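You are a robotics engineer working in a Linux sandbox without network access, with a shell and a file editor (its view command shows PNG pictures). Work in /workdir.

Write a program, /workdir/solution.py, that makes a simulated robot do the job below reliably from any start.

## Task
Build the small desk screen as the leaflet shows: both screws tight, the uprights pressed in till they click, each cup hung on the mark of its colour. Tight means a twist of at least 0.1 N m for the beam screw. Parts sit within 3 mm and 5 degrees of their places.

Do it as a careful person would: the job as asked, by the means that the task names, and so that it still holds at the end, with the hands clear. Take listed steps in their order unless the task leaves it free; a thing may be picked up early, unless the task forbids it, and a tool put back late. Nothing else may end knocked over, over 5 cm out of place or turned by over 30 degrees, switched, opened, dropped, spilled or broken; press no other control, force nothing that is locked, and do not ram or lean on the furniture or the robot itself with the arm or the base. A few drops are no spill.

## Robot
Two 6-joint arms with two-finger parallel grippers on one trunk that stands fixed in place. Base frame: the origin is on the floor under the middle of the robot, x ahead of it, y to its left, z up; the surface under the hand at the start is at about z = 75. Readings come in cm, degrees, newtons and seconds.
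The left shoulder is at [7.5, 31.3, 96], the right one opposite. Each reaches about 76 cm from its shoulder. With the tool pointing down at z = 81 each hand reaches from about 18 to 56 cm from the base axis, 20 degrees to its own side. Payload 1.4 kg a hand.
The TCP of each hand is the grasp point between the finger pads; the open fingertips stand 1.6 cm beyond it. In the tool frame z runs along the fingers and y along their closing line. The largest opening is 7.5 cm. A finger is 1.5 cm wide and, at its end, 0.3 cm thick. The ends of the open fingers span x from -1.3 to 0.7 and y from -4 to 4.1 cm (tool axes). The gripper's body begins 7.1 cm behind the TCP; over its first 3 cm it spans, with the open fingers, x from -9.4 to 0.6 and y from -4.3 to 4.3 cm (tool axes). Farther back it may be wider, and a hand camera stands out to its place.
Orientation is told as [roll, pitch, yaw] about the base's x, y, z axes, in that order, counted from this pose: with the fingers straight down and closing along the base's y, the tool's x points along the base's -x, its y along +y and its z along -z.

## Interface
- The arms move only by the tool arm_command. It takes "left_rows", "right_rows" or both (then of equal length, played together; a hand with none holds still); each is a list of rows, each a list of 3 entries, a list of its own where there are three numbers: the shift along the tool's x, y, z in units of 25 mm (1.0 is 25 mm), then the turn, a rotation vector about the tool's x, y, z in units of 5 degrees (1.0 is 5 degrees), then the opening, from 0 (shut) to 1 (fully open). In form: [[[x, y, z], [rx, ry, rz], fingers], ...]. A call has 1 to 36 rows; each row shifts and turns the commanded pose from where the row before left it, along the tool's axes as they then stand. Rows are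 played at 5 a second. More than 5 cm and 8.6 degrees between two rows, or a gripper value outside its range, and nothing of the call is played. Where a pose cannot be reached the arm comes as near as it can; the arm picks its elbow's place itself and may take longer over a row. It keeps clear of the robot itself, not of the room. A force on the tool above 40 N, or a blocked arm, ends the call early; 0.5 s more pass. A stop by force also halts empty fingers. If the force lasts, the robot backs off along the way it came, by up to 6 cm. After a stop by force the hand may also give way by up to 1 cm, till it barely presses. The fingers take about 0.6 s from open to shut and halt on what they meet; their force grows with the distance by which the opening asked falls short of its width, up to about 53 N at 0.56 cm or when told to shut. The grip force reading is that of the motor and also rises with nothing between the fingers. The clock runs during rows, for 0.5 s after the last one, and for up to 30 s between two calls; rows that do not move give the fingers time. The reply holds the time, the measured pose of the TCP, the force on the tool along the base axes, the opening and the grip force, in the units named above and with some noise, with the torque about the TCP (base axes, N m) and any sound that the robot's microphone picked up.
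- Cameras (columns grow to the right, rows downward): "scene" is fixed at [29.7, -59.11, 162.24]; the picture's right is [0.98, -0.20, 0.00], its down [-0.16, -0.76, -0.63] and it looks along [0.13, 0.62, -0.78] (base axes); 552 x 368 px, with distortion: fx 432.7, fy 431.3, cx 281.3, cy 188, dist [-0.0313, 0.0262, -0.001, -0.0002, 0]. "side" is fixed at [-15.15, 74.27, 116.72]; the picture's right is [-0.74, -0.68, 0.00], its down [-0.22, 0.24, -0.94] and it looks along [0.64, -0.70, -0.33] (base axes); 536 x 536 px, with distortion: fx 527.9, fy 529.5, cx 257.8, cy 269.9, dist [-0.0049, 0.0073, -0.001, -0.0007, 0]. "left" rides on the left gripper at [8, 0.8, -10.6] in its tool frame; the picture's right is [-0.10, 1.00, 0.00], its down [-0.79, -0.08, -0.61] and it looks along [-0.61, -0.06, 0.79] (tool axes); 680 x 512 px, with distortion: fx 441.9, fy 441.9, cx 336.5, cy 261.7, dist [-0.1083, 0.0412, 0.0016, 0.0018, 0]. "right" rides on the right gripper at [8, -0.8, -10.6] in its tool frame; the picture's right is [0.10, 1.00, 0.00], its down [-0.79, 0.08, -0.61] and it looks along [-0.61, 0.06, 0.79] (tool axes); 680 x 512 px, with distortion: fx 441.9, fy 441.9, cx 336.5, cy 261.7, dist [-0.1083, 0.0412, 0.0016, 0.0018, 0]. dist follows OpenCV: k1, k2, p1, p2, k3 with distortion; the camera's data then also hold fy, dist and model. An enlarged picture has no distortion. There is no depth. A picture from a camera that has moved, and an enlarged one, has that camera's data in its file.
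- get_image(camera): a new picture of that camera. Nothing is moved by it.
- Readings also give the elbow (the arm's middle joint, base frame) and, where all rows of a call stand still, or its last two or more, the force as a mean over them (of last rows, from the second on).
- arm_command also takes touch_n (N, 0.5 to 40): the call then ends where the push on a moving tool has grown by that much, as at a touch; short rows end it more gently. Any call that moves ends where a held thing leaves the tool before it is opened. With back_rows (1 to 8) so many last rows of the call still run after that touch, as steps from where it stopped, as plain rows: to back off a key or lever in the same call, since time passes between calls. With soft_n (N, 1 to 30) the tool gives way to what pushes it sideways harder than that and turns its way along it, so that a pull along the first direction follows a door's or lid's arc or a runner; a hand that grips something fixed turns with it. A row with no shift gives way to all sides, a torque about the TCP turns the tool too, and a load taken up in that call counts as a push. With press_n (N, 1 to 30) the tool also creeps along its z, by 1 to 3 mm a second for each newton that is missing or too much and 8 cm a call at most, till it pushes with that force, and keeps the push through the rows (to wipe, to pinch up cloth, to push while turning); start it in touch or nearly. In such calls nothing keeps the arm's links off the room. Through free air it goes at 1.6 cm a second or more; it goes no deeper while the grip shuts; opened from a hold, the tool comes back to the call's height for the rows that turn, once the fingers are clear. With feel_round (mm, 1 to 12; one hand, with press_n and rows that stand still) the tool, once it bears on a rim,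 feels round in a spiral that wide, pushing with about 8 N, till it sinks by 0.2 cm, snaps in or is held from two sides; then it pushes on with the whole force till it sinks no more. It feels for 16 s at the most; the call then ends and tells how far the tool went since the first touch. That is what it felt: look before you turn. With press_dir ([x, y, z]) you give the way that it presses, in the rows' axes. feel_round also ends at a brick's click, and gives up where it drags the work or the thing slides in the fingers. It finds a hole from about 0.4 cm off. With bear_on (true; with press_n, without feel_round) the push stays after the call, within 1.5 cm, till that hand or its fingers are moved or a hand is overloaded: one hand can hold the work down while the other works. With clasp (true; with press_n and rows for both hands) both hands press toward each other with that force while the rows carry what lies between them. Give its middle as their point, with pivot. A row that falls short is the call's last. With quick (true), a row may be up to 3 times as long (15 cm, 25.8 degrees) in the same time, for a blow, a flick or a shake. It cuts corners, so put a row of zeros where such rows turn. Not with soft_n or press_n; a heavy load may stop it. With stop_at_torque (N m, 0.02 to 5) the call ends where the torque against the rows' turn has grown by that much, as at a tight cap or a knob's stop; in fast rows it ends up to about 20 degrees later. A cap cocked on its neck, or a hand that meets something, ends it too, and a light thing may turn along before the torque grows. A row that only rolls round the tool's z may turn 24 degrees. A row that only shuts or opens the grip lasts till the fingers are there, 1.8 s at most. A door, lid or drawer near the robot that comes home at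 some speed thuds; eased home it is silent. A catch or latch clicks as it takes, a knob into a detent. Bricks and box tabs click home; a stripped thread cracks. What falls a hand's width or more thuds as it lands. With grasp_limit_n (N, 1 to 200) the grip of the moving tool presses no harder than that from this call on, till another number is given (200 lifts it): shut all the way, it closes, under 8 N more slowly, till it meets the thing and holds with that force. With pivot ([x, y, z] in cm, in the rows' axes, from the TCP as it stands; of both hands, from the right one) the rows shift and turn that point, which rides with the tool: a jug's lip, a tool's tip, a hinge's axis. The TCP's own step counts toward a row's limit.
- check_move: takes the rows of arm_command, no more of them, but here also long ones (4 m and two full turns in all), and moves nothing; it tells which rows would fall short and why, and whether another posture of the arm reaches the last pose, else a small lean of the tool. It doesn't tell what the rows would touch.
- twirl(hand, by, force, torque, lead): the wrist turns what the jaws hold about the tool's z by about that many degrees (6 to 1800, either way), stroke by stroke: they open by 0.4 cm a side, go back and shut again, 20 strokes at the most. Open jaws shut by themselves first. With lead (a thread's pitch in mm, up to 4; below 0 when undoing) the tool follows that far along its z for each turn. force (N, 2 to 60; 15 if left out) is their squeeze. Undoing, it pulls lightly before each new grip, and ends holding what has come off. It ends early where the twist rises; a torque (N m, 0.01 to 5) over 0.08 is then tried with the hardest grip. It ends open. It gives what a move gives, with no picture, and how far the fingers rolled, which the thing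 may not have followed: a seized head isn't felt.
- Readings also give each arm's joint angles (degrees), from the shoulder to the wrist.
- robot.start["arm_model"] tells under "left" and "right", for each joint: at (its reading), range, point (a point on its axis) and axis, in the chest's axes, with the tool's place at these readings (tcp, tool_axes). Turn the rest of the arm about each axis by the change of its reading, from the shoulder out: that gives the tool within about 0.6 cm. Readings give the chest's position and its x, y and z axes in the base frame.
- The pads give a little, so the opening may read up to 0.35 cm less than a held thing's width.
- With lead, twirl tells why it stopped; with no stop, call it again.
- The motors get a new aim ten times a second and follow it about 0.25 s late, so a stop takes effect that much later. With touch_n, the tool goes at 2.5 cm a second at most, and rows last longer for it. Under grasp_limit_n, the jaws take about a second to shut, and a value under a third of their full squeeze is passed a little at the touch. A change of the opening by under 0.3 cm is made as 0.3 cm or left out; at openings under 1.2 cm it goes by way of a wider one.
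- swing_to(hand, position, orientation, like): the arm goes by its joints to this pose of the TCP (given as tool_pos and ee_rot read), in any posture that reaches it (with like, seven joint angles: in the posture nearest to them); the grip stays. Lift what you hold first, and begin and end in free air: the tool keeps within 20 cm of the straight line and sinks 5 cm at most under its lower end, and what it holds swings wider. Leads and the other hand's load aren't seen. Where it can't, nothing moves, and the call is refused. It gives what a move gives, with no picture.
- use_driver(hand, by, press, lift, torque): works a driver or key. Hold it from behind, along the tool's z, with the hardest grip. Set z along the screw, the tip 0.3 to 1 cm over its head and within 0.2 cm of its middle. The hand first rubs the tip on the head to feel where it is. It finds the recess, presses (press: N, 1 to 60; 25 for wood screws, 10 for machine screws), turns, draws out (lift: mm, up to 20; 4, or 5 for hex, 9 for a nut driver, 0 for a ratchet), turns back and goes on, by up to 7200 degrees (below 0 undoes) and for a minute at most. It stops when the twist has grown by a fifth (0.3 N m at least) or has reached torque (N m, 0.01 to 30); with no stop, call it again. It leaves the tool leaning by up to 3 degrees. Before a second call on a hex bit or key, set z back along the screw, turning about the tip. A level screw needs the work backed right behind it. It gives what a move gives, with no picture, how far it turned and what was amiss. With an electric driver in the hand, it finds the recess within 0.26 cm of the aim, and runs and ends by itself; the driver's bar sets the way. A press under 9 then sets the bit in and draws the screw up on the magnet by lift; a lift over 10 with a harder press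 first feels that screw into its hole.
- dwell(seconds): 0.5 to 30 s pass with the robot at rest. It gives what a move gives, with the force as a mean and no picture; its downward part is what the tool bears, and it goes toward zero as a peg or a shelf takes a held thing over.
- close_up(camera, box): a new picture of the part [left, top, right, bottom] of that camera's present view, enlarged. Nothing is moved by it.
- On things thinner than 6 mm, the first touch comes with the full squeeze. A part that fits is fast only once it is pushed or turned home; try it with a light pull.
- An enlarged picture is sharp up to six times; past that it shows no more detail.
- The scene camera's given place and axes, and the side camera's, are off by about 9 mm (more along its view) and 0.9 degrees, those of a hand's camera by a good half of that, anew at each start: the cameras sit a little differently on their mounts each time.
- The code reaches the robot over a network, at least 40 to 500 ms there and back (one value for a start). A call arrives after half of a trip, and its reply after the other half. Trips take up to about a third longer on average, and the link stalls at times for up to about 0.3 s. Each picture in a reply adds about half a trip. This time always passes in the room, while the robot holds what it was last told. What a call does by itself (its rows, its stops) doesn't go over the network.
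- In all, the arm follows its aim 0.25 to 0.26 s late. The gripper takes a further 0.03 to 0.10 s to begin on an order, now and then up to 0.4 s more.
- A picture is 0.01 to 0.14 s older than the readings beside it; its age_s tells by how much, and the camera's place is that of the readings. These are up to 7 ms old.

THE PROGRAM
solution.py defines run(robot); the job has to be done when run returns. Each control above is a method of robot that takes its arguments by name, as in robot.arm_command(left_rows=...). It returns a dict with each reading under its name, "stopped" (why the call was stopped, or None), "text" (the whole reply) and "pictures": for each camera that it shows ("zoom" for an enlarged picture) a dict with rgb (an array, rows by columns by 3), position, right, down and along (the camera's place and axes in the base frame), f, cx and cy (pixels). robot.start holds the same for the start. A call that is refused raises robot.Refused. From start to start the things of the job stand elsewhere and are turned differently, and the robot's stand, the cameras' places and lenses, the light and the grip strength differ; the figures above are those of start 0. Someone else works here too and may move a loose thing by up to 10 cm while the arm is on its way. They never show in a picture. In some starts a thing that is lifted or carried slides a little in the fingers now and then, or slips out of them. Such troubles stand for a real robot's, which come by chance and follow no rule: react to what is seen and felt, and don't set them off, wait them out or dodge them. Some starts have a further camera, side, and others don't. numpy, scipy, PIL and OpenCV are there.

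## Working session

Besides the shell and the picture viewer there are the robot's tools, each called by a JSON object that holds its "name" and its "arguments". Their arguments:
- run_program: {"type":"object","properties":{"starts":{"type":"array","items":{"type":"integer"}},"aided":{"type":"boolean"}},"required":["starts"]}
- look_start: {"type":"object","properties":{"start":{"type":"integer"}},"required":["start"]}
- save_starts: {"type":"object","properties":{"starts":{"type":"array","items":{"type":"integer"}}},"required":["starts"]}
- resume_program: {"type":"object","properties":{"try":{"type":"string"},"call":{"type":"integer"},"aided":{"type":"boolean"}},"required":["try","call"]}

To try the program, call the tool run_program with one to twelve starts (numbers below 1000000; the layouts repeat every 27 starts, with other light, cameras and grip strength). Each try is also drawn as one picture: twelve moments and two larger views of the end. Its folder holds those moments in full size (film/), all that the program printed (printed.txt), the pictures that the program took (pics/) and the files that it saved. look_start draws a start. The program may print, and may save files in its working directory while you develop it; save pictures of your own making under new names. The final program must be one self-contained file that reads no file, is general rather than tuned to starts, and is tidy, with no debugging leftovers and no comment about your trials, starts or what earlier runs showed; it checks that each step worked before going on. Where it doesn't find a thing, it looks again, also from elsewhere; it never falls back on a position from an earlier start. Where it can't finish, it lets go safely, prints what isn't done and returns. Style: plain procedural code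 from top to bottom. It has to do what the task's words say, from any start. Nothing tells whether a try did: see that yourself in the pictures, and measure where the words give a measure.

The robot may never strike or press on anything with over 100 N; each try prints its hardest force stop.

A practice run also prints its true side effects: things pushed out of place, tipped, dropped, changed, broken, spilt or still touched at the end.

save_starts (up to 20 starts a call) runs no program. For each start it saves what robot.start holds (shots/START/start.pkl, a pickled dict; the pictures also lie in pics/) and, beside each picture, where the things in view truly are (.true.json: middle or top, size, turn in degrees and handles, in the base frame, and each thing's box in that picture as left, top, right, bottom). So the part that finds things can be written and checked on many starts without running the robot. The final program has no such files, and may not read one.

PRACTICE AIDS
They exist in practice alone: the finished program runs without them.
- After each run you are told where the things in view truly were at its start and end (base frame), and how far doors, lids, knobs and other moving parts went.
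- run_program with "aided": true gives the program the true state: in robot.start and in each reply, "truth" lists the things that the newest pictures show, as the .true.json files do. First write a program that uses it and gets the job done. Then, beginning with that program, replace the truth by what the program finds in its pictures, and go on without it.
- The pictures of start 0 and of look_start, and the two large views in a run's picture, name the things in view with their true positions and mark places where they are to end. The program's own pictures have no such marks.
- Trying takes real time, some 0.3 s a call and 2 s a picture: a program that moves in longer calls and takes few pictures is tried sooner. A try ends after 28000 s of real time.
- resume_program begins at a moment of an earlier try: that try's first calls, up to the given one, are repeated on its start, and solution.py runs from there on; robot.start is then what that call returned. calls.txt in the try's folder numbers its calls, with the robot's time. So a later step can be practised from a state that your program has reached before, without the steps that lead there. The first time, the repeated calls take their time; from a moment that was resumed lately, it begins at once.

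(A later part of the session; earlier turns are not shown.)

```bash
cd /workdir/dev; cat handle.py haul.py
```

```text
from grasp import *
# ---------------------------------------------------------------- taking and setting down

GENTLE = {"slat": 30, "cup": 25}
PINCH_ROOM = np.array([0.2, 0.12, 0.12, 2, 2, 2])


def neighbours(name):
    """The things on the table nearest to this one, which steady the camera's pose in a picture of it."""
    others = [other for other in riders_of(None) if other != name]
    return sorted(others, key=lambda other: np.linalg.norm((where(name) - where(other))[:3, 3]))[:3]


def go_home(robot, hand):
    home = HOME + [35 * SIDE[hand], 0, 0, 0, 0, 0]
    return joint_distance(ARM[hand]["read"], home) < 3 or travel(robot, hand, home)


def tool_for(name, place):
    """The pose of the tool at which the part that it holds is at this place in the room."""
    return place @ inverse(PLACE[name])


def small_spot(name):
    return [(where(name)[:3, 3], 2.5)] if name in SCREWS else []


def is_there(robot, hand, name):
    """Look whether a thing is still where it was, and learn its place more exactly."""
    view = take_view(robot, hand)
    views = [view] + take_close_views(robot, hand, view, small_spot(name))
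    for other in neighbours(name):
        follow(hand, views, other, 0.65, other == CARRIER[name])
    loosen(name, [0.05, 0.05, 0.02, 2 if name in SLATS else 0.2, 0.1, 0.3])
    share = follow(hand, views, name, 0.55, True)
    show(hand, views)  #dbg
    trace("  is there", name, share)  #dbg
    return share > 0


def draw_back(robot, hand):
    glide(robot, hand, way_out(hand, where(hand), ARM[hand]["width"], surroundings(hand)), 0.6)


def inspect(robot, name):
    """Look at a thing from up to two good viewpoints; tells whether it is there."""
    points = apply(where(name), 1.15 * outer_points(name))
    for across in (None, RANDOM.normal(size=3)):
        hand = nearer_hand(points.mean(0))
        goal = viewpoint(hand, points[RANDOM.integers(len(points), size=24)], (20, 55), 50, across=across, skip=[name])
        if goal is not None and travel(robot, hand, goal) and is_there(robot, hand, name):
            return True
    return False


def relocate(robot, name):
    """Make sure where a thing is that was not seen in its place; tells whether it is known again."""
    for thing in (CARRIER[name], name):
        if thing and not inspect(robot, thing):
            return find_again(robot, thing)
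    return True


def reach_for(robot, name, grasp):
    """Bring the open fingers round a thing; tells whether that went as planned."""
    hand, tool, opening = grasp["hand"], grasp["tool"], opening_for(grasp["width"])
    go_home(robot, OTHER[hand])
    before = where(name)
    above = gap(before @ tool, way_out(hand, before @ tool, opening, surroundings(hand)))
    ARM[hand]["grip"] = opening
    if not travel_to(robot, hand, before @ tool @ nudge(above)):
        return False
    for part in (1, 0.3):
        if part < 1 or np.linalg.norm(gap(where(hand), where(name) @ tool @ nudge(above))[:3]) > 1.5:
            glide(robot, hand, where(name) @ tool @ nudge(above * part))
        if not is_there(robot, hand, name):
            glide(robot, hand, where(name) @ tool @ nudge(above))
            relocate(robot, name)
            return False
    glide(robot, hand, shift(z=0.15) @ where(name) @ tool, 0.5)
    settle(robot, hand, where(name) @ tool, np.eye(4), PINCH_ROOM * (0.4 if name in SCREWS else 1))
    return True


def let_go(robot, hand, name, carrier):
    """Open the fingers and draw the hand away."""
    relax(robot, hand)
    if CARRIER[name] == hand:
        attach(name, carrier)
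    set_grip(robot, hand, opening_for(ARM[hand]["held"]), grasp_limit_n=200)
    draw_back(robot, hand)


def grip(robot, name, grasp):
    """Shut the fingers on a thing; tells whether they stopped at its width."""
    hand = grasp["hand"]
    set_grip(robot, hand, 0, grasp_limit_n=GENTLE.get(kind_of(name), 200))
    play(robot, hand, [ARM[hand]["aim"]] * 3)
    ARM[hand].update(held=grasp["width"], dropped=False)
    trace("  gripped", name, ARM[hand]["width"], grasp["width"], gap(where(name) @ grasp["tool"], where(hand)))  #dbg
    return abs(ARM[hand]["width"] - grasp["width"] + 0.15) < 0.5


def still_held(robot, hand, name):
    """Check that a part is in the hand yet, and search for it if it has slipped out."""
    if not ARM[hand]["dropped"] and ARM[hand]["width"] > ARM[hand]["held"] - 0.7:
        return True
    trace("DROPPED", name, ARM[hand]["width"], where(name)[:3, 3], truth_list())  #dbg
    checkpoint("dropped_" + name)  #dbg
    take_aim(robot, hand)
    find_again(robot, name)
    return False


def take(robot, name, grasp, lift=4):
    """Pick a part up; tells whether it is in the hand."""
    hand = grasp["hand"]
    if not reach_for(robot, name, grasp):
        return False
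    if not grip(robot, name, grasp):
        let_go(robot, hand, name, None)
        relocate(robot, name)
        return False
    attach(name, hand)
    loosen(name, [0.12, 0.12, 0.08, 3 if name in SLATS else 1.5, 1.5, 1.5])
    if name in SLATS:
        suppose(name, hand, inverse(grasp["tool"]), [9, 0.1, 9, 0.7, 90, 0.5])
    glide(robot, hand, shift(z=1.5) @ where(hand), 0.4)
    glide(robot, hand, shift(z=lift - 1.5) @ where(hand), 0.6)
    if not still_held(robot, hand, name):
        return False
    look(robot, hand, [name], small_spot(name))
    trace("  in hand", name, gap(inverse(grasp["tool"]), PLACE[name]), ARM[hand]["width"])  #dbg
    return True


def carry(robot, hand, name, place):
    """Carry the part in the hand through free air to this place; tells whether it got there."""
    for _ in range(3):
        arrived = travel_to(robot, hand, tool_for(name, place))
        if not still_held(robot, hand, name):
            return False
        loosen_grip(name, 0.12, 1)
        if arrived:
            return True
    return False


def set_down(robot, hand, name, place):
    """Carry a part to a place on the table and leave it there."""
    if not carry(robot, hand, name, shift(z=3) @ place):
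        return False
    look(robot, hand, [name])
    glide(robot, hand, tool_for(name, shift(z=-0.3) @ place), 0.4)
    let_go(robot, hand, name, None)
    loosen(name, [0.3, 0.3, 0.3, 2, 2, 2])
    suppose(name, None, place, np.where(np.tile(abs(place[2, :3]) > 0.9, 2), [0.01] * 3 + [90] * 3, [9] * 3 + [0.02] * 3))
    return is_there(robot, hand, name) or relocate(robot, name)


def put_aside(robot, hand):
    """Put down whatever the hand still holds, at the nearest free place that it reaches."""
    name = held_by(hand)
    if name:
        ways = [way for way in lying_ways(name) if tilt_of(way) < 1] or lying_ways(name)
        poses, cost = (column[:1500] for column in free_places(name, ways, surroundings(None, [name, "table"])))
        ease = tool_ease(hand, poses @ inverse(PLACE[name]), ARM[hand]["held"], surroundings(hand), 4)
        for choice in np.argsort(cost - 2 * np.minimum(ease, 6))[:3]:
            if held_by(hand) and ease[choice] > 0:
                set_down(robot, hand, name, poses[choice])


def move_part(robot, name, place):
    """Bring a part to another place on the table; tells whether it is there."""
    grasp = best_grasp(name, place @ likenesses(name), 4)
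    return grasp["appeal"] > HOPELESS and take(robot, name, grasp) and set_down(robot, grasp["hand"], name, grasp["goal"])
from handle import *
# ---------------------------------------------------------------- bringing the foot within reach
# Pulled by one stud, the foot trails like a cart whose axle lies TRAIL behind that stud.

TRAIL = 18.0
SITE, SITE_ROOM = np.array([39.5, 1.0, -145.0]), np.array([2.5, 3.0, 14.0])
IN_THE_WAY = ["rail", "beam"] + list(CUPS)
SCREEN = [box((-21, -8, 0), (21, 8, 1)), box((-21, -3, 0), (21, 3, 22))]


def trailing_places(foot, tracks):
    """The foot's places (x, y, yaw) as its stud follows each of the tracks."""
    axle, places = apply(foot, (STUD - TRAIL, 0, 0))[:2], []
    for stud in np.moveaxis(tracks, -2, 0):
        along = unit(stud - axle)
        axle = stud - TRAIL * along
        places.append(np.concatenate([stud - STUD * along, np.degrees(np.arctan2(along[..., 1:], along[..., :1]))], -1))
    return np.stack(places, -2)


def plan_haul(skip):
    """Places through which the foot can be pulled to the building site, clear of the things that stay."""
    foot = where("foot")
    start, part = stud_of(foot)[:2], np.linspace(0, 1, 25)[1:, None]
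    ends = stud_of(flat_poses(SITE))[:2] + RANDOM.normal(size=(1500, 1, 2)) * 3.5
    bends = RANDOM.normal(size=(1500, 1, 2)) * np.linalg.norm(ends - start, axis=-1, keepdims=True) / 6
    places = trailing_places(foot, start + (ends - start) * part + 4 * part * (1 - part) * bends)
    cost = (((places[:, -1] - SITE) / SITE_ROOM) ** 2).sum(1) + (bends[:, 0] ** 2).sum(1) / 20
    places, cost = places[np.argsort(cost)[:200]], np.sort(cost)[:200]
    rim = [(x, y, 0.5) for x in np.linspace(-17, 17, 12) for y in (-5, 5)] + [(x, y, 0.5) for x in (-19, 19) for y in (-2, 2)]
    poses = shift(z=TABLE) @ flat_poses(places[:, 1::2])
    points = np.array(rim) @ poses[..., :3, :3].swapaxes(-1, -2) + poses[..., None, :3, 3]
    nearest = np.min([thing_distance(points, *group).min(-1) for group in surroundings("right", skip + ["foot", "table", "leaflet", "screwdriver"])], 0)
    cost += 3 * np.maximum(2.5 - nearest.min(1), 0) ** 2 + np.maximum(4 - nearest[:, -1], 0) ** 2
    cost += np.maximum(21 - points[:, -1, :24, 0].min(1), 0) ** 2
    trace("  haul plan", places[cost.argmin(), -1], cost.min(), nearest[cost.argmin()].min())  #dbg
    return shift(z=TABLE) @ flat_poses(places[cost.argmin()])


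def swept_space(poses, tool):
    """Spheres that the foot and the hand on its stud pass through."""
    centres, radii = body_spheres(arm_frames("right", reading_for("right", poses @ tool)[0]), 2)
    plate = np.vstack([apply(T, [(x, y, 1) for x in range(-18, 19, 3) for y in (-3, 3)]) for T in poses])
    low = centres[..., 2] - radii < TABLE + 12
    return np.vstack([plate, centres[low]]), np.r_[np.full(len(plate), 2.5), (radii + 0 * low)[low]]


def clear_the_way(robot):
    """Set aside the parts that lie where the foot has to pass."""
    poses = np.vstack([where("foot")[None], plan_haul(IN_THE_WAY)])
    swept = swept_space(poses, choose_grasp("right", "foot", poses[-1:], 0, IN_THE_WAY)["tool"])
    for name in 3 * IN_THE_WAY:
        if name in PLACE and sphere_distance(apply(where(name), outer_points(name)), *swept).min() < 1.2:
            place, worth = choose_stopover(name, lying_ways(name)[:1], poses[-1] @ SEATS[name], 3, swept, [(poses[-1], SCREEN)])
            if worth > HOPELESS:
                move_part(robot, name, place)
            for hand in HANDS:
                put_aside(robot, hand)
            checkpoint("parked_" + name)  #dbg


def stud_of(foot):
    return foot[..., :3, 3] + STUD * foot[..., :3, 0]


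def trail_to(stud):
    """The foot's pose once its stud has been pulled straight to this point."""
    track = np.linspace(stud_of(where("foot")), stud, 5)[1:, :2]
    return shift(z=TABLE) @ flat_poses(trailing_places(where("foot"), track)[-1])


def drag_foot(robot, poses):
    """Pull the foot through these poses with the hand that grips its stud, pushing as hard as it takes."""
    tool, force = inverse(where("foot")) @ where("right"), 9.0
    for _ in range(10):
        stud = stud_of(where("foot"))
        ahead = np.linalg.norm(stud_of(poses) - stud, axis=1)
        if ahead[-1] < 1 or ahead.argmin() == len(poses) - 1 or ARM["right"]["width"] < 0.8 or ARM["right"]["lost"]:
            break
        goal = trail_to(stud_of(poses[np.flatnonzero(ahead < max(3.5, ahead.min() + 1)).max()]))
        heading = unit(stud_of(goal) - stud)
        glide(robot, "right", goal @ tool, 0.7, force * heading)
        reached = stud_of(where("right") @ inverse(tool))
        force = min(force + 1.5 * (stud_of(goal) - reached) @ heading, 22)
        PLACE["foot"] = trail_to(reached)
        loosen_flat("foot", 0.8, 3)
        loosen(("right", "slack"), [0.2, 0.2, 0.2, 0.6, 0.6, 0.3])
        look(robot, "right", ["foot"])
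        trace("  haul", where("foot")[:2, 3], yaw_of(where("foot")), "force", force, "slip", gap(where("foot") @ tool, where("right")), ARM["right"]["width"])  #dbg


def haul_foot(robot):
    """Pull the foot by its right stud, a stretch at a time, to where both hands can work on it."""
    for _ in range(10):
        poses = plan_haul([])
        lengths = np.linalg.norm(stud_of(poses) - stud_of(where("foot")), axis=1)
        if lengths[-1] < 2:
            return True
        poses = poses[lengths < 0.01 + lengths[-1] / np.ceil(lengths[-1] / 13)]
        grasp = choose_grasp("right", "foot", shift(-5) @ poses[-1:], 0)
        if reach_for(robot, "foot", grasp):
            if grip(robot, "foot", grasp):
                drag_foot(robot, poses)
            let_go(robot, "right", "foot", None)
            loosen_flat("foot", 0.5, 2)
            if not is_there(robot, "right", "foot"):
                relocate(robot, "foot")
        if "foot" not in PLACE:
            break
    return False
```

```bash
cd /workdir/dev; cat mate.py screw.py build.py
```

```text
from haul import *
# ---------------------------------------------------------------- putting a part in its seat
# For each kind: the places on it where it first meets what takes it; then, for each narrow place
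# that it has to pass, how far above its seat that is and the miss allowed along and about its axes.

SCREW_START = 0.52
TIPS = {"spacer": [(0, 0, 0)], "beam": [(-STUD, 0, 0), (STUD, 0, 0)], "screw": [(0, 0, -2)], "upright": [(0, 0, -1.8)],
        "slat": [(-16.5, 0, 0), (16.5, 0, 0)], "rail": [(-POST, 0, 0), (POST, 0, 0)]}
GATES = {"spacer": [(4.0, [0.05, 0.05, 0.12, 1.2, 1.2, 90])],
         "beam": [(1.0, [0.05, 0.05, 0.12, 1, 0.4, 0.25])],
         "screw": [(2.0, [0.04, 0.04, 0.1, 2, 2, 90])],
         "upright": [(1.8, [0.04, 0.04, 0.12, 0.8, 0.8, 1])],
         "slat": [(1.1, [0.05, 0.08, 0.25, 1.2, 0.7, 0.28]), (0, [0.12, 0.08, 0.25, 1.2, 0.7, 0.28])],
         "rail": [(1.1, [0.06, 0.06, 0.12, 1.5, 0.4, 0.25])],
         "cup": [(1.5, [0.15, 0.06, 0.15, 1, 1.5, 1])]}
SUPPORTS = {"screw": ["beam"], "upright": ["beam"], "slat": UPRIGHTS, "rail": UPRIGHTS, "cup": ["rail"]}


def tips_of(name):
    return np.array([(0, CUPS[name][1] - LIP, CUPS[name][2] - 1.9)] if name in CUPS else TIPS[kind_of(name)])


def tip_of(name):
    return shift(*np.mean(tips_of(name), 0))


def gates_of(name):
    stack = SEATS["rail"][2, 3] - SEATS[name][2, 3] if name in SLATS else 0
    return [(stack + height, np.array(room)) for height, room in GATES[kind_of(name)]]


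def entry_of(name):
    """How high above its seat a part first meets what takes it."""
    return gates_of(name)[0][0]


def seat_of(name):
    """Where a part belongs in the room, going by the parts that take it."""
    supports = SUPPORTS.get(kind_of(name), [])
    if supports == UPRIGHTS:
        left, right = (apply(where(upright), (0, 0, 14.2)) for upright in UPRIGHTS)
        along = unit(right - left)
        across = unit(np.cross(Z, along))
        return pose(np.c_[along, across, np.cross(along, across)], (left + right) / 2) @ inverse(SEATS["rail"]) @ SEATS[name]
    return where(supports[0]) @ inverse(SEATS[supports[0]]) @ SEATS[name] if supports else where("foot") @ SEATS[name]


def seat_miss(name):
    """How the part stands to its seat, in the seat's axes."""
    return gap(seat_of(name), where(name))


def tip_misses(name):
    """How far each tip of the part is from its place, in the seat's axes."""
    return apply(inverse(seat_of(name)) @ where(name), tips_of(name)) - tips_of(name)


def after_contact(hand):
    """Pressing may have shifted things a little: the arm in its play, the foot on the table, a part in the fingers."""
    loosen((hand, "slack"), np.full(6, 0.1))
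    loosen_flat("foot", 0.03, 0.1)
    if held_by(hand):
        loosen_grip(held_by(hand), 0.03, 1.2 if held_by(hand) in SLATS else 0.4)


def post_watcher(robot, hand, name):
    """Bring the other hand's camera to where it sees the part meet its seat."""
    seat, entry = seat_of(name), entry_of(name)
    tips = apply(shift(z=entry + 0.3) @ seat, tips_of(name))
    points = [tip + offset for tip in tips for offset in 1.3 * np.array([X, -X, Y, -Y, 0 * Z])]
    others = reading_for(hand, np.array([tool_for(name, shift(z=up) @ seat) for up in (entry, entry + 3, entry / 2, 0)]))[0]
    span = np.linalg.norm(tips[0] - tips[-1])
    set_grip(robot, OTHER[hand], 0.5)
    for _ in range(2):
        goal = viewpoint(OTHER[hand], points, (15 + span / 2, 42 + span), 20, others, camera_pose(hand)[:3, 2], [name], 2.5)
        if goal is not None and travel(robot, OTHER[hand], goal):
            return True
    return False


def watch(robot, name, eyes):
    """Look closely at a part and at its seat; tells for each of the two whether it was seen."""
    spots = [(tip, 3.5 if name in SPACERS else 2.5) for tip in apply(where(name), tips_of(name))]
    loosen(name, [0.01, 0.01, 0.01, 0.1, 0.1, 0.1])
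    seen = {"part": False, "seat": False}
    for eye in eyes:
        shares = look(robot, eye, ["foot", *SUPPORTS.get(kind_of(name), []), name], spots)
        for key, share in shares.items():
            seen["part" if key == name else "seat"] |= share > 0
        trace("  watch", eye, name, list(shares.values()), seat_miss(name), "sd", np.sqrt(np.diag(relative_rates(name, "foot") @ COVER @ relative_rates(name, "foot").T)))  #dbg
    return seen


def shoulder_lines(hand, name):
    """How far each tip of the part moves for one degree of the shoulder."""
    return np.array([joint_rates(arm_frames(hand), shift(*tip))[:3] @ SHOULDER for tip in apply(where(name), tips_of(name))])


def waiting_place(hand, name, height, room, aside=(0, 0)):
    """Where a part waits above a narrow place, so that a turn of the shoulder alone takes its tips through.

    A long part waits tilted, as its far end will sink faster. A slat that is between the uprights isn't pulled back.
    """
    lines, heights = shoulder_lines(hand, name), tip_misses(name)[:, 2]
    if name in SLATS and heights.min() < entry_of(name) - 0.25:
        heights = np.where(heights < height - 0.25, heights, np.maximum(heights, height + 0.4))
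    else:
        level = height - 0.6 * (name in SLATS)
        heights = level + (height + 2 * room[2] - level) * lines[:, 2] / lines[:, 2].max()
    slope = np.degrees((heights[0] - heights[-1]) / max(np.ptp(tips_of(name)[:, 0]), 1))
    back = (heights.mean() - height) * lines.mean(0) / lines[:, 2].mean()
    return shift(*back) @ seat_of(name) @ shift(*aside, height) @ spin(Y, slope)


def line_up(robot, hand, name, eyes, height, room, aside):
    """Hold a part at its waiting place, by turns nudging it and looking; tells whether it is near."""
    tip = tip_of(name)
    for attempt in range(6):
        goal = waiting_place(hand, name, height, room, aside)
        miss = np.linalg.norm(gap(where(name) @ tip, goal @ tip) / room)
        if not still_held(robot, hand, name) or reading_for(hand, tool_for(name, goal))[1] < 0:
            return False
        if attempt == 5 or attempt and miss < 1.6:
            return miss < 4
        if pose_distance(where(name), goal) > 1.2:
            glide(robot, hand, tool_for(name, shift(z=0.2) @ goal), 0.4)
        settle(robot, hand, goal @ tip, PLACE[name] @ tip, room, 14)
        watch(robot, name, eyes)


def dip(robot, hand, name, height):
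    """Lower the part by the shoulder alone, till each tip is down to this height above its place or one is far below that."""
    for extra in (0.2, 0.6, 1.0, 1.5, 2.0):
        left = tip_misses(name)[:, 2] - height
        if left.max() < 0.05 or left.min() < (-3 if name in SLATS else -0.7):
            break
        rest, angle = rest_aim(hand, ARM[hand]["read"]), (left / -shoulder_lines(hand, name)[:, 2]).max()
        play(robot, hand, [rest + SHOULDER * (FRICTION + extra + angle / 2)] * 2 + [rest + SHOULDER * angle / 2])
        trace("   dip", extra, seat_miss(name), tip_misses(name)[:, 2])  #dbg
    after_contact(hand)


def fetch(robot, name):
    """Take a part in a way that suits its seat, by way of another place if that makes it easier; tells whether it is in a hand."""
    seat, rise = seat_of(name) @ shift(z=SCREW_START * (name in SCREWS)), entry_of(name) + 2
    grasp = best_grasp(name, seat @ likenesses(name), rise)
    if grasp["appeal"] < COMFORTABLE:
        place, worth = choose_stopover(name, lying_ways(name), seat, rise)
        if worth > max(HOPELESS, grasp["appeal"] + 2):
            if not move_part(robot, name, place):
                return False
            grasp = best_grasp(name, seat @ likenesses(name), rise)
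    if grasp["appeal"] < HOPELESS or not take(robot, name, grasp, max(4, rise - seat_miss(name)[2]) if CARRIER[name] == "foot" else 4):
        return False
    relabel(name, inverse(grasp["goal"]) @ seat)
    return True


def present(robot, hand, name):
    """Hold a part a little above its seat; tells which cameras see it there."""
    staging = shift(0, -2, entry_of(name) + 0.7) if name in CUPS else shift(z=entry_of(name) + 2)
    if not carry(robot, hand, name, seat_of(name) @ staging):
        return []
    eyes = [hand] + [OTHER[hand]] * post_watcher(robot, hand, name)
    if not watch(robot, name, eyes)["seat"]:
        relocate(robot, "foot")
        return []
    glide(robot, hand, tool_for(name, shift(z=0.35) @ waiting_place(hand, name, *gates_of(name)[0])), 0.4)
    return eyes


def pass_gate(robot, hand, name, eyes, height, room):
    """Bring the tips of a part past a narrow place, trying a little to one side or another where one bears on its rim."""
    depth = 0.5 if name in SLATS else 0.4
    for attempt in range(6):
        misses = tip_misses(name)
        if misses[:, 2].max() < height - depth / 2:
            break
        in_line = attempt == 0 and height < entry_of(name) and abs(misses[:, 1]).max() < 0.1
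        if not in_line and not line_up(robot, hand, name, eyes, height, room, RANDOM.normal(size=2) * 0.06 * (attempt > 1)):
            break
        dip(robot, hand, name, height - depth)
        watch(robot, name, eyes)
        trace("ENTER", name, attempt, height, tip_misses(name), seat_miss(name))  #dbg
    return CARRIER.get(name) == hand and tip_misses(name)[:, 2].max() < height - depth / 2


def lower(robot, hand, name, eyes, height):
    """Lower a part that has entered its seat till it is this high above it, or gets no farther."""
    stalls = 0
    while seat_miss(name)[2] > height + 0.1 and stalls < 2:
        before = seat_miss(name)[2]
        goal = max(before - 1.5, height - 0.1)
        glide(robot, hand, tool_for(name, shift(z=goal) @ seat_of(name)), 0.3, -3 * Z)
        trace("LOWER", seat_miss(name))  #dbg
        stalls += seat_miss(name)[2] > (before + goal) / 2
    after_contact(hand)
    watch(robot, name, eyes)
from mate import *
# ---------------------------------------------------------------- turning a screw with the fingers
# The tool leans so that its fingertips are right under the wrist, which can then roll it round the screw by itself.

TIGHT, WRIST_DRAG = 0.13, 0.05
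LONG_STROKE, SHORT_STROKE = (84, 28, -28, -84), (27, 9, -9, -27)
RUNNING_TWISTS = []
HEAD_GRASP = grasp_pose((0, 0, 0), 0, 11) @ shift(-0.25, 0, -1.65)


def wrist_stroke(hand, read, rolls):
    """Readings that follow on from read, with the wrist at each of the rolls and the fingertips in their place."""
    pivot, reads = inverse(HEAD_GRASP), []
    goal = (arm_frames(hand, read)[6] @ pivot)[:3, 3]
    for roll in rolls:
        read = np.r_[read[:5], roll]
        for _ in range(4):
            frames = arm_frames(hand, read)
            point = (frames[6] @ pivot)[:3, 3]
            read[3:5] += np.linalg.solve(joint_rates(frames, shift(*point))[:2, 3:5], (goal - point)[:2])
        reads.append(read)
    return np.array(reads)


def stroke_start(hand, name, height, roll):
    """The tool's pose at which a stroke begins, with the fingertips this high above the beam."""
    head = seat_of(name)[:3, 3] + (height + 0.22) * Z
    out = head - BASE[hand]
    middle = reading_for(hand, flat_pose(*head[:2], np.degrees(np.arctan2(out[1], out[0])), head[2]) @ HEAD_GRASP)[0]
    return arm_frames(hand, wrist_stroke(hand, middle, [roll])[0])[6]


def roll_to(robot, hand, roll, push=0 * Z):
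    read = ARM[hand]["read"]
    return track(robot, hand, wrist_stroke(hand, read, np.linspace(read[5], roll, 3 + int(abs(roll - read[5]) / 8))[1:]), push)


def head_height(robot, hand, name):
    """Look how far a screw still stands out of the beam."""
    loosen(name, [0, 0, 0.05, 0, 0, 0])
    look(robot, hand, ["foot", "beam", name], small_spot(name))
    return seat_miss(name)[2]


def pinch_head(robot, hand, name, roll):
    """Set the fingertips on the beam beside a screw's head, with the wrist at this roll, and shut them."""
    roll_to(robot, hand, roll)
    take_aim(robot, hand)
    head_height(robot, hand, name)
    goal = stroke_start(hand, name, 0.08, roll)
    tip = inverse(goal) @ shift(*(goal @ inverse(HEAD_GRASP))[:3, 3])
    settle(robot, hand, goal @ tip, tip, [0.1, 0.1, 0.1, 3, 3, 10], 6)
    play(robot, hand, [rest_aim(hand, ARM[hand]["read"]) + SHOULDER * (FRICTION + 0.6)] * 2)
    set_grip(robot, hand, 0)


def turn_head(robot, hand, name, rolls):
    """Pinch the head and turn it from the first of the rolls to the last; gives the twist that is felt at each of the others."""
    pinch_head(robot, hand, name, rolls[0])
    twists = []
    for roll in rolls[1:]:
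        if 0.75 < ARM[hand]["width"] < 1.2 and not ARM[hand]["lost"]:
            reply = roll_to(robot, hand, roll, -3.5 * Z)
            lever = (where(hand) - seat_of(name))[:3, 3] / 100
            twists.append(reply[hand + "_ft_torque"][2] + np.cross(lever, reply[hand + "_ft_force"])[2])
    PLACE[name] = PLACE[name] @ shift(z=-np.clip((rolls[0] - ARM[hand]["read"][5]) / 3600, 0, max(seat_miss(name)[2], 0)))
    trace("STROKE", "h", seat_miss(name)[2], screws_truth(), "w", ARM[hand]["width"], np.array(twists), "head", apply(inverse(where(hand)), seat_of(name)[:3, 3]))  #dbg
    relax(robot, hand)
    set_grip(robot, hand, 2.6)
    take_aim(robot, hand)
    after_contact(hand)
    return np.array(twists)


def tighten(robot, hand, name):
    """Turn a screw down till its head is on the beam and, in three strokes, resists with more than the twist asked for."""
    ARM[hand]["grip"] = 2.6
    if not travel_to(robot, hand, stroke_start(hand, name, 2.5, LONG_STROKE[0])):
        return False
    head_height(robot, hand, name)
    glide(robot, hand, stroke_start(hand, name, 0.4, LONG_STROKE[0]), 0.4)
    near, firm, empty = False, 0, 0
    for _ in range(26):
        twists = turn_head(robot, hand, name, SHORT_STROKE if near else LONG_STROKE)
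        empty = 0 if len(twists) else empty + 1
        if seat_miss(name)[2] > 0.2:
            RUNNING_TWISTS.extend(twists)
        elif len(twists) > 1:
            excess = twists.max() - np.median(RUNNING_TWISTS + [WRIST_DRAG])
            firm, near = firm + (excess > TIGHT), excess > 0.6 * TIGHT
        if firm == 3 or empty == 3:
            break
    glide(robot, hand, shift(z=3) @ where(hand), 0.6)
    return firm > 0
from screw import *
# ---------------------------------------------------------------- building the screen


def clicked(reply):
    return any(sound in line for line in reply["text"].split("\n") if line.startswith("heard") for sound in ("snap", "click"))


def push(robot, hand, force, point):
    """Push down with a point of the tool for a moment, and ease off again."""
    read = ARM[hand]["read"]
    rest, lead = rest_aim(hand, read), force_lead(hand, read, -force * Z, point)
    reply = play(robot, hand, [rest + part * lead for part in (0.3, 0.6, 0.85, 1, 1, 1, 1, 0.6, 0.3, 0)])
    trace("PUSH", force, reply[hand + "_ft_force"], ARM[hand]["read"] - read, clicked(reply))  #dbg
    return reply


def press_home(robot, hand, name):
    """Push the upright in the hand down its own axis, harder and harder, till it clicks."""
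    return any(clicked(push(robot, hand, force, PLACE[name][:3, 3])) for force in range(14, 43, 4))


def centre_cup(robot, hand, name, eyes):
    """Shift a cup that is hooked over the rail to the middle of its mark, and let it down there."""
    tip = shift(0, CUPS[name][1] - HOOK / 2, CUPS[name][2])
    for _ in range(4):
        settle(robot, hand, shift(z=0.25) @ seat_of(name) @ tip, PLACE[name] @ tip, [0.05, 0.15, 0.12, 2, 0.8, 2])
        dip(robot, hand, name, 0.05)
        watch(robot, name, eyes)
        if abs(gap(seat_of(name) @ tip, where(name) @ tip)[0]) < 0.1:
            break


def centre_screw(robot, hand, name, eyes):
    """Shift a screw that stands in the beam's hole to the axis of its stud; the beam comes along."""
    for _ in range(3):
        goal = where("foot") @ SEATS[name] @ shift(z=SCREW_START + 0.1)
        trace("CENTRE", gap(goal, where(name)), gap(where("foot") @ SEATS["beam"], where("beam")))  #dbg
        if np.linalg.norm(gap(goal, where(name))[:2]) < 0.08:
            break
        settle(robot, hand, goal, PLACE[name], [0.04, 0.04, 0.12, 2, 2, 90])
        loosen_flat("beam", 0.06, 0.3)
        watch(robot, name, eyes)


def suppose_seated(name, doubt):
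    seat = inverse(where("foot")) @ seat_of(name) @ shift(z=SCREW_START * (name in SCREWS))
    relabel(name, spin(Z, -gap(seat, PLACE[name])[5] * (name in SPACERS + SCREWS)))
    suppose(name, "foot", seat, doubt)


def is_seated(robot, name):
    """Look whether a part that was left in its seat sits right there; of them all, only a cup can have fallen out."""
    tips = apply(where(name), tips_of(name))
    points = [tip + offset for tip in tips for offset in 2.5 * np.array([X, -X, Y, -Y, Z])]
    span = np.linalg.norm(tips[0] - tips[-1])
    for hand in ("left", "right", "left"):
        go_home(robot, OTHER[hand])
        goal = viewpoint(hand, points, (18 + span / 2, 32 + span), 35, skip=[name], margin=2.5)
        if goal is not None and travel(robot, hand, goal) and watch(robot, name, [hand])["part"]:
            trace("CHECK", name, seat_miss(name), tip_misses(name))  #dbg
            room = np.array([1.5, 0.8, 0.6]) if name in SLATS else 0.35
            return (np.maximum(tip_misses(name), -tip_misses(name) * [1, 1, 0]) < room).all() and abs(seat_miss(name)[3:5]).max() < 5
    if name in CUPS:
        find_again(robot, name)
    return name not in CUPS


def put(robot, name):
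    """Take a part and leave it in its seat; tells whether it is in."""
    if CARRIER[name] not in HANDS and not fetch(robot, name):
        return False
    hand = CARRIER[name]
    eyes = present(robot, hand, name)
    if not eyes or not all(pass_gate(robot, hand, name, eyes, *gate) for gate in gates_of(name)):
        return False
    checkpoint("entered_" + name)  #dbg
    height = {"screw": SCREW_START + 0.1, "upright": 0.1, "cup": 0.5}.get(kind_of(name), 0)
    lower(robot, hand, name, eyes, height)
    if not still_held(robot, hand, name) or tip_misses(name)[:, 2].max() > height + 0.6:
        return False
    if name in CUPS:
        centre_cup(robot, hand, name, eyes)
    if name in SCREWS:
        centre_screw(robot, hand, name, eyes)
    if name in UPRIGHTS and not press_home(robot, hand, name):
        return False
    go_home(robot, OTHER[hand])
    let_go(robot, hand, name, "foot")
    loosen(name, [0.15, 0.15, 0.4, 2, 2, 2])
    after_contact(hand)
    suppose_seated(name, [0.03, 0.03, 0.1, 0.5, 0.5, 1] if name in SCREWS else [0.3, 0.15, 0.3, 1.5, 1, 1])
    if name in SCREWS:
        checkpoint("in_" + name)  #dbg
        return tighten(robot, hand, name)
    if not is_seated(robot, name) and name not in UPRIGHTS:
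        return False
    if name not in CUPS:
        suppose_seated(name, [0.03, 0.03, 0.03, 0.15, 0.15, 0.7] if name in UPRIGHTS else [0.1, 0.07, 0.03, 0.3, 0.15, 0.3])
    return True


def lift_out(robot, hand):
    """Raise a part that hasn't gone into its seat till it is clear of it."""
    name = held_by(hand)
    if "foot" in PLACE and np.linalg.norm(seat_miss(name)[:2]) < 3:
        glide(robot, hand, shift(z=max(entry_of(name) + 2 - seat_miss(name)[2], 0)) @ where(hand), 0.4)


def do_step(robot, name):
    """Fit one part, trying again where that fails, and with a fresh grasp every other time; tells whether it is in."""
    for attempt in range(6):
        if name not in PLACE or "foot" not in PLACE:
            break
        done = tighten(robot, "left", name) if name in SCREWS and CARRIER[name] == "foot" else put(robot, name)
        trace("PUT", name, done, [r for r in against_truth() if r[0] == name])  #dbg
        if done:
            return True
        if CARRIER.get(name) in HANDS:
            lift_out(robot, CARRIER[name])
            if attempt % 2 and name not in SCREWS + UPRIGHTS:
                put_aside(robot, CARRIER[name])
    return False


def build(robot, undone):
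    """Do the steps in their order, and strike each from the list once it is done."""
    if not survey(robot):
        return
    checkpoint("survey")  #dbg
    clear_the_way(robot)
    if not haul_foot(robot):
        return
    checkpoint("haul")  #dbg
    assemble(robot, undone)


def assemble(robot, undone):
    while undone:
        trace("=====", undone[0])  #dbg
        if not do_step(robot, undone[0]):
            break
        checkpoint("done_" + undone[0])  #dbg
        undone.pop(0)


def job(robot):
    undone = list(SEATS)
    begin_belief(robot.start)
    begin_driving(robot)
    try:
        build(robot, undone)
    except Exception as trouble:
        trace(__import__("traceback").format_exc())  #dbg
        print("Stopped by", repr(trouble))
    for hand in HANDS:
        put_aside(robot, hand)
        go_home(robot, hand)
    print("Not done: " + ", ".join(undone) if undone else "The desk screen is built.")
```

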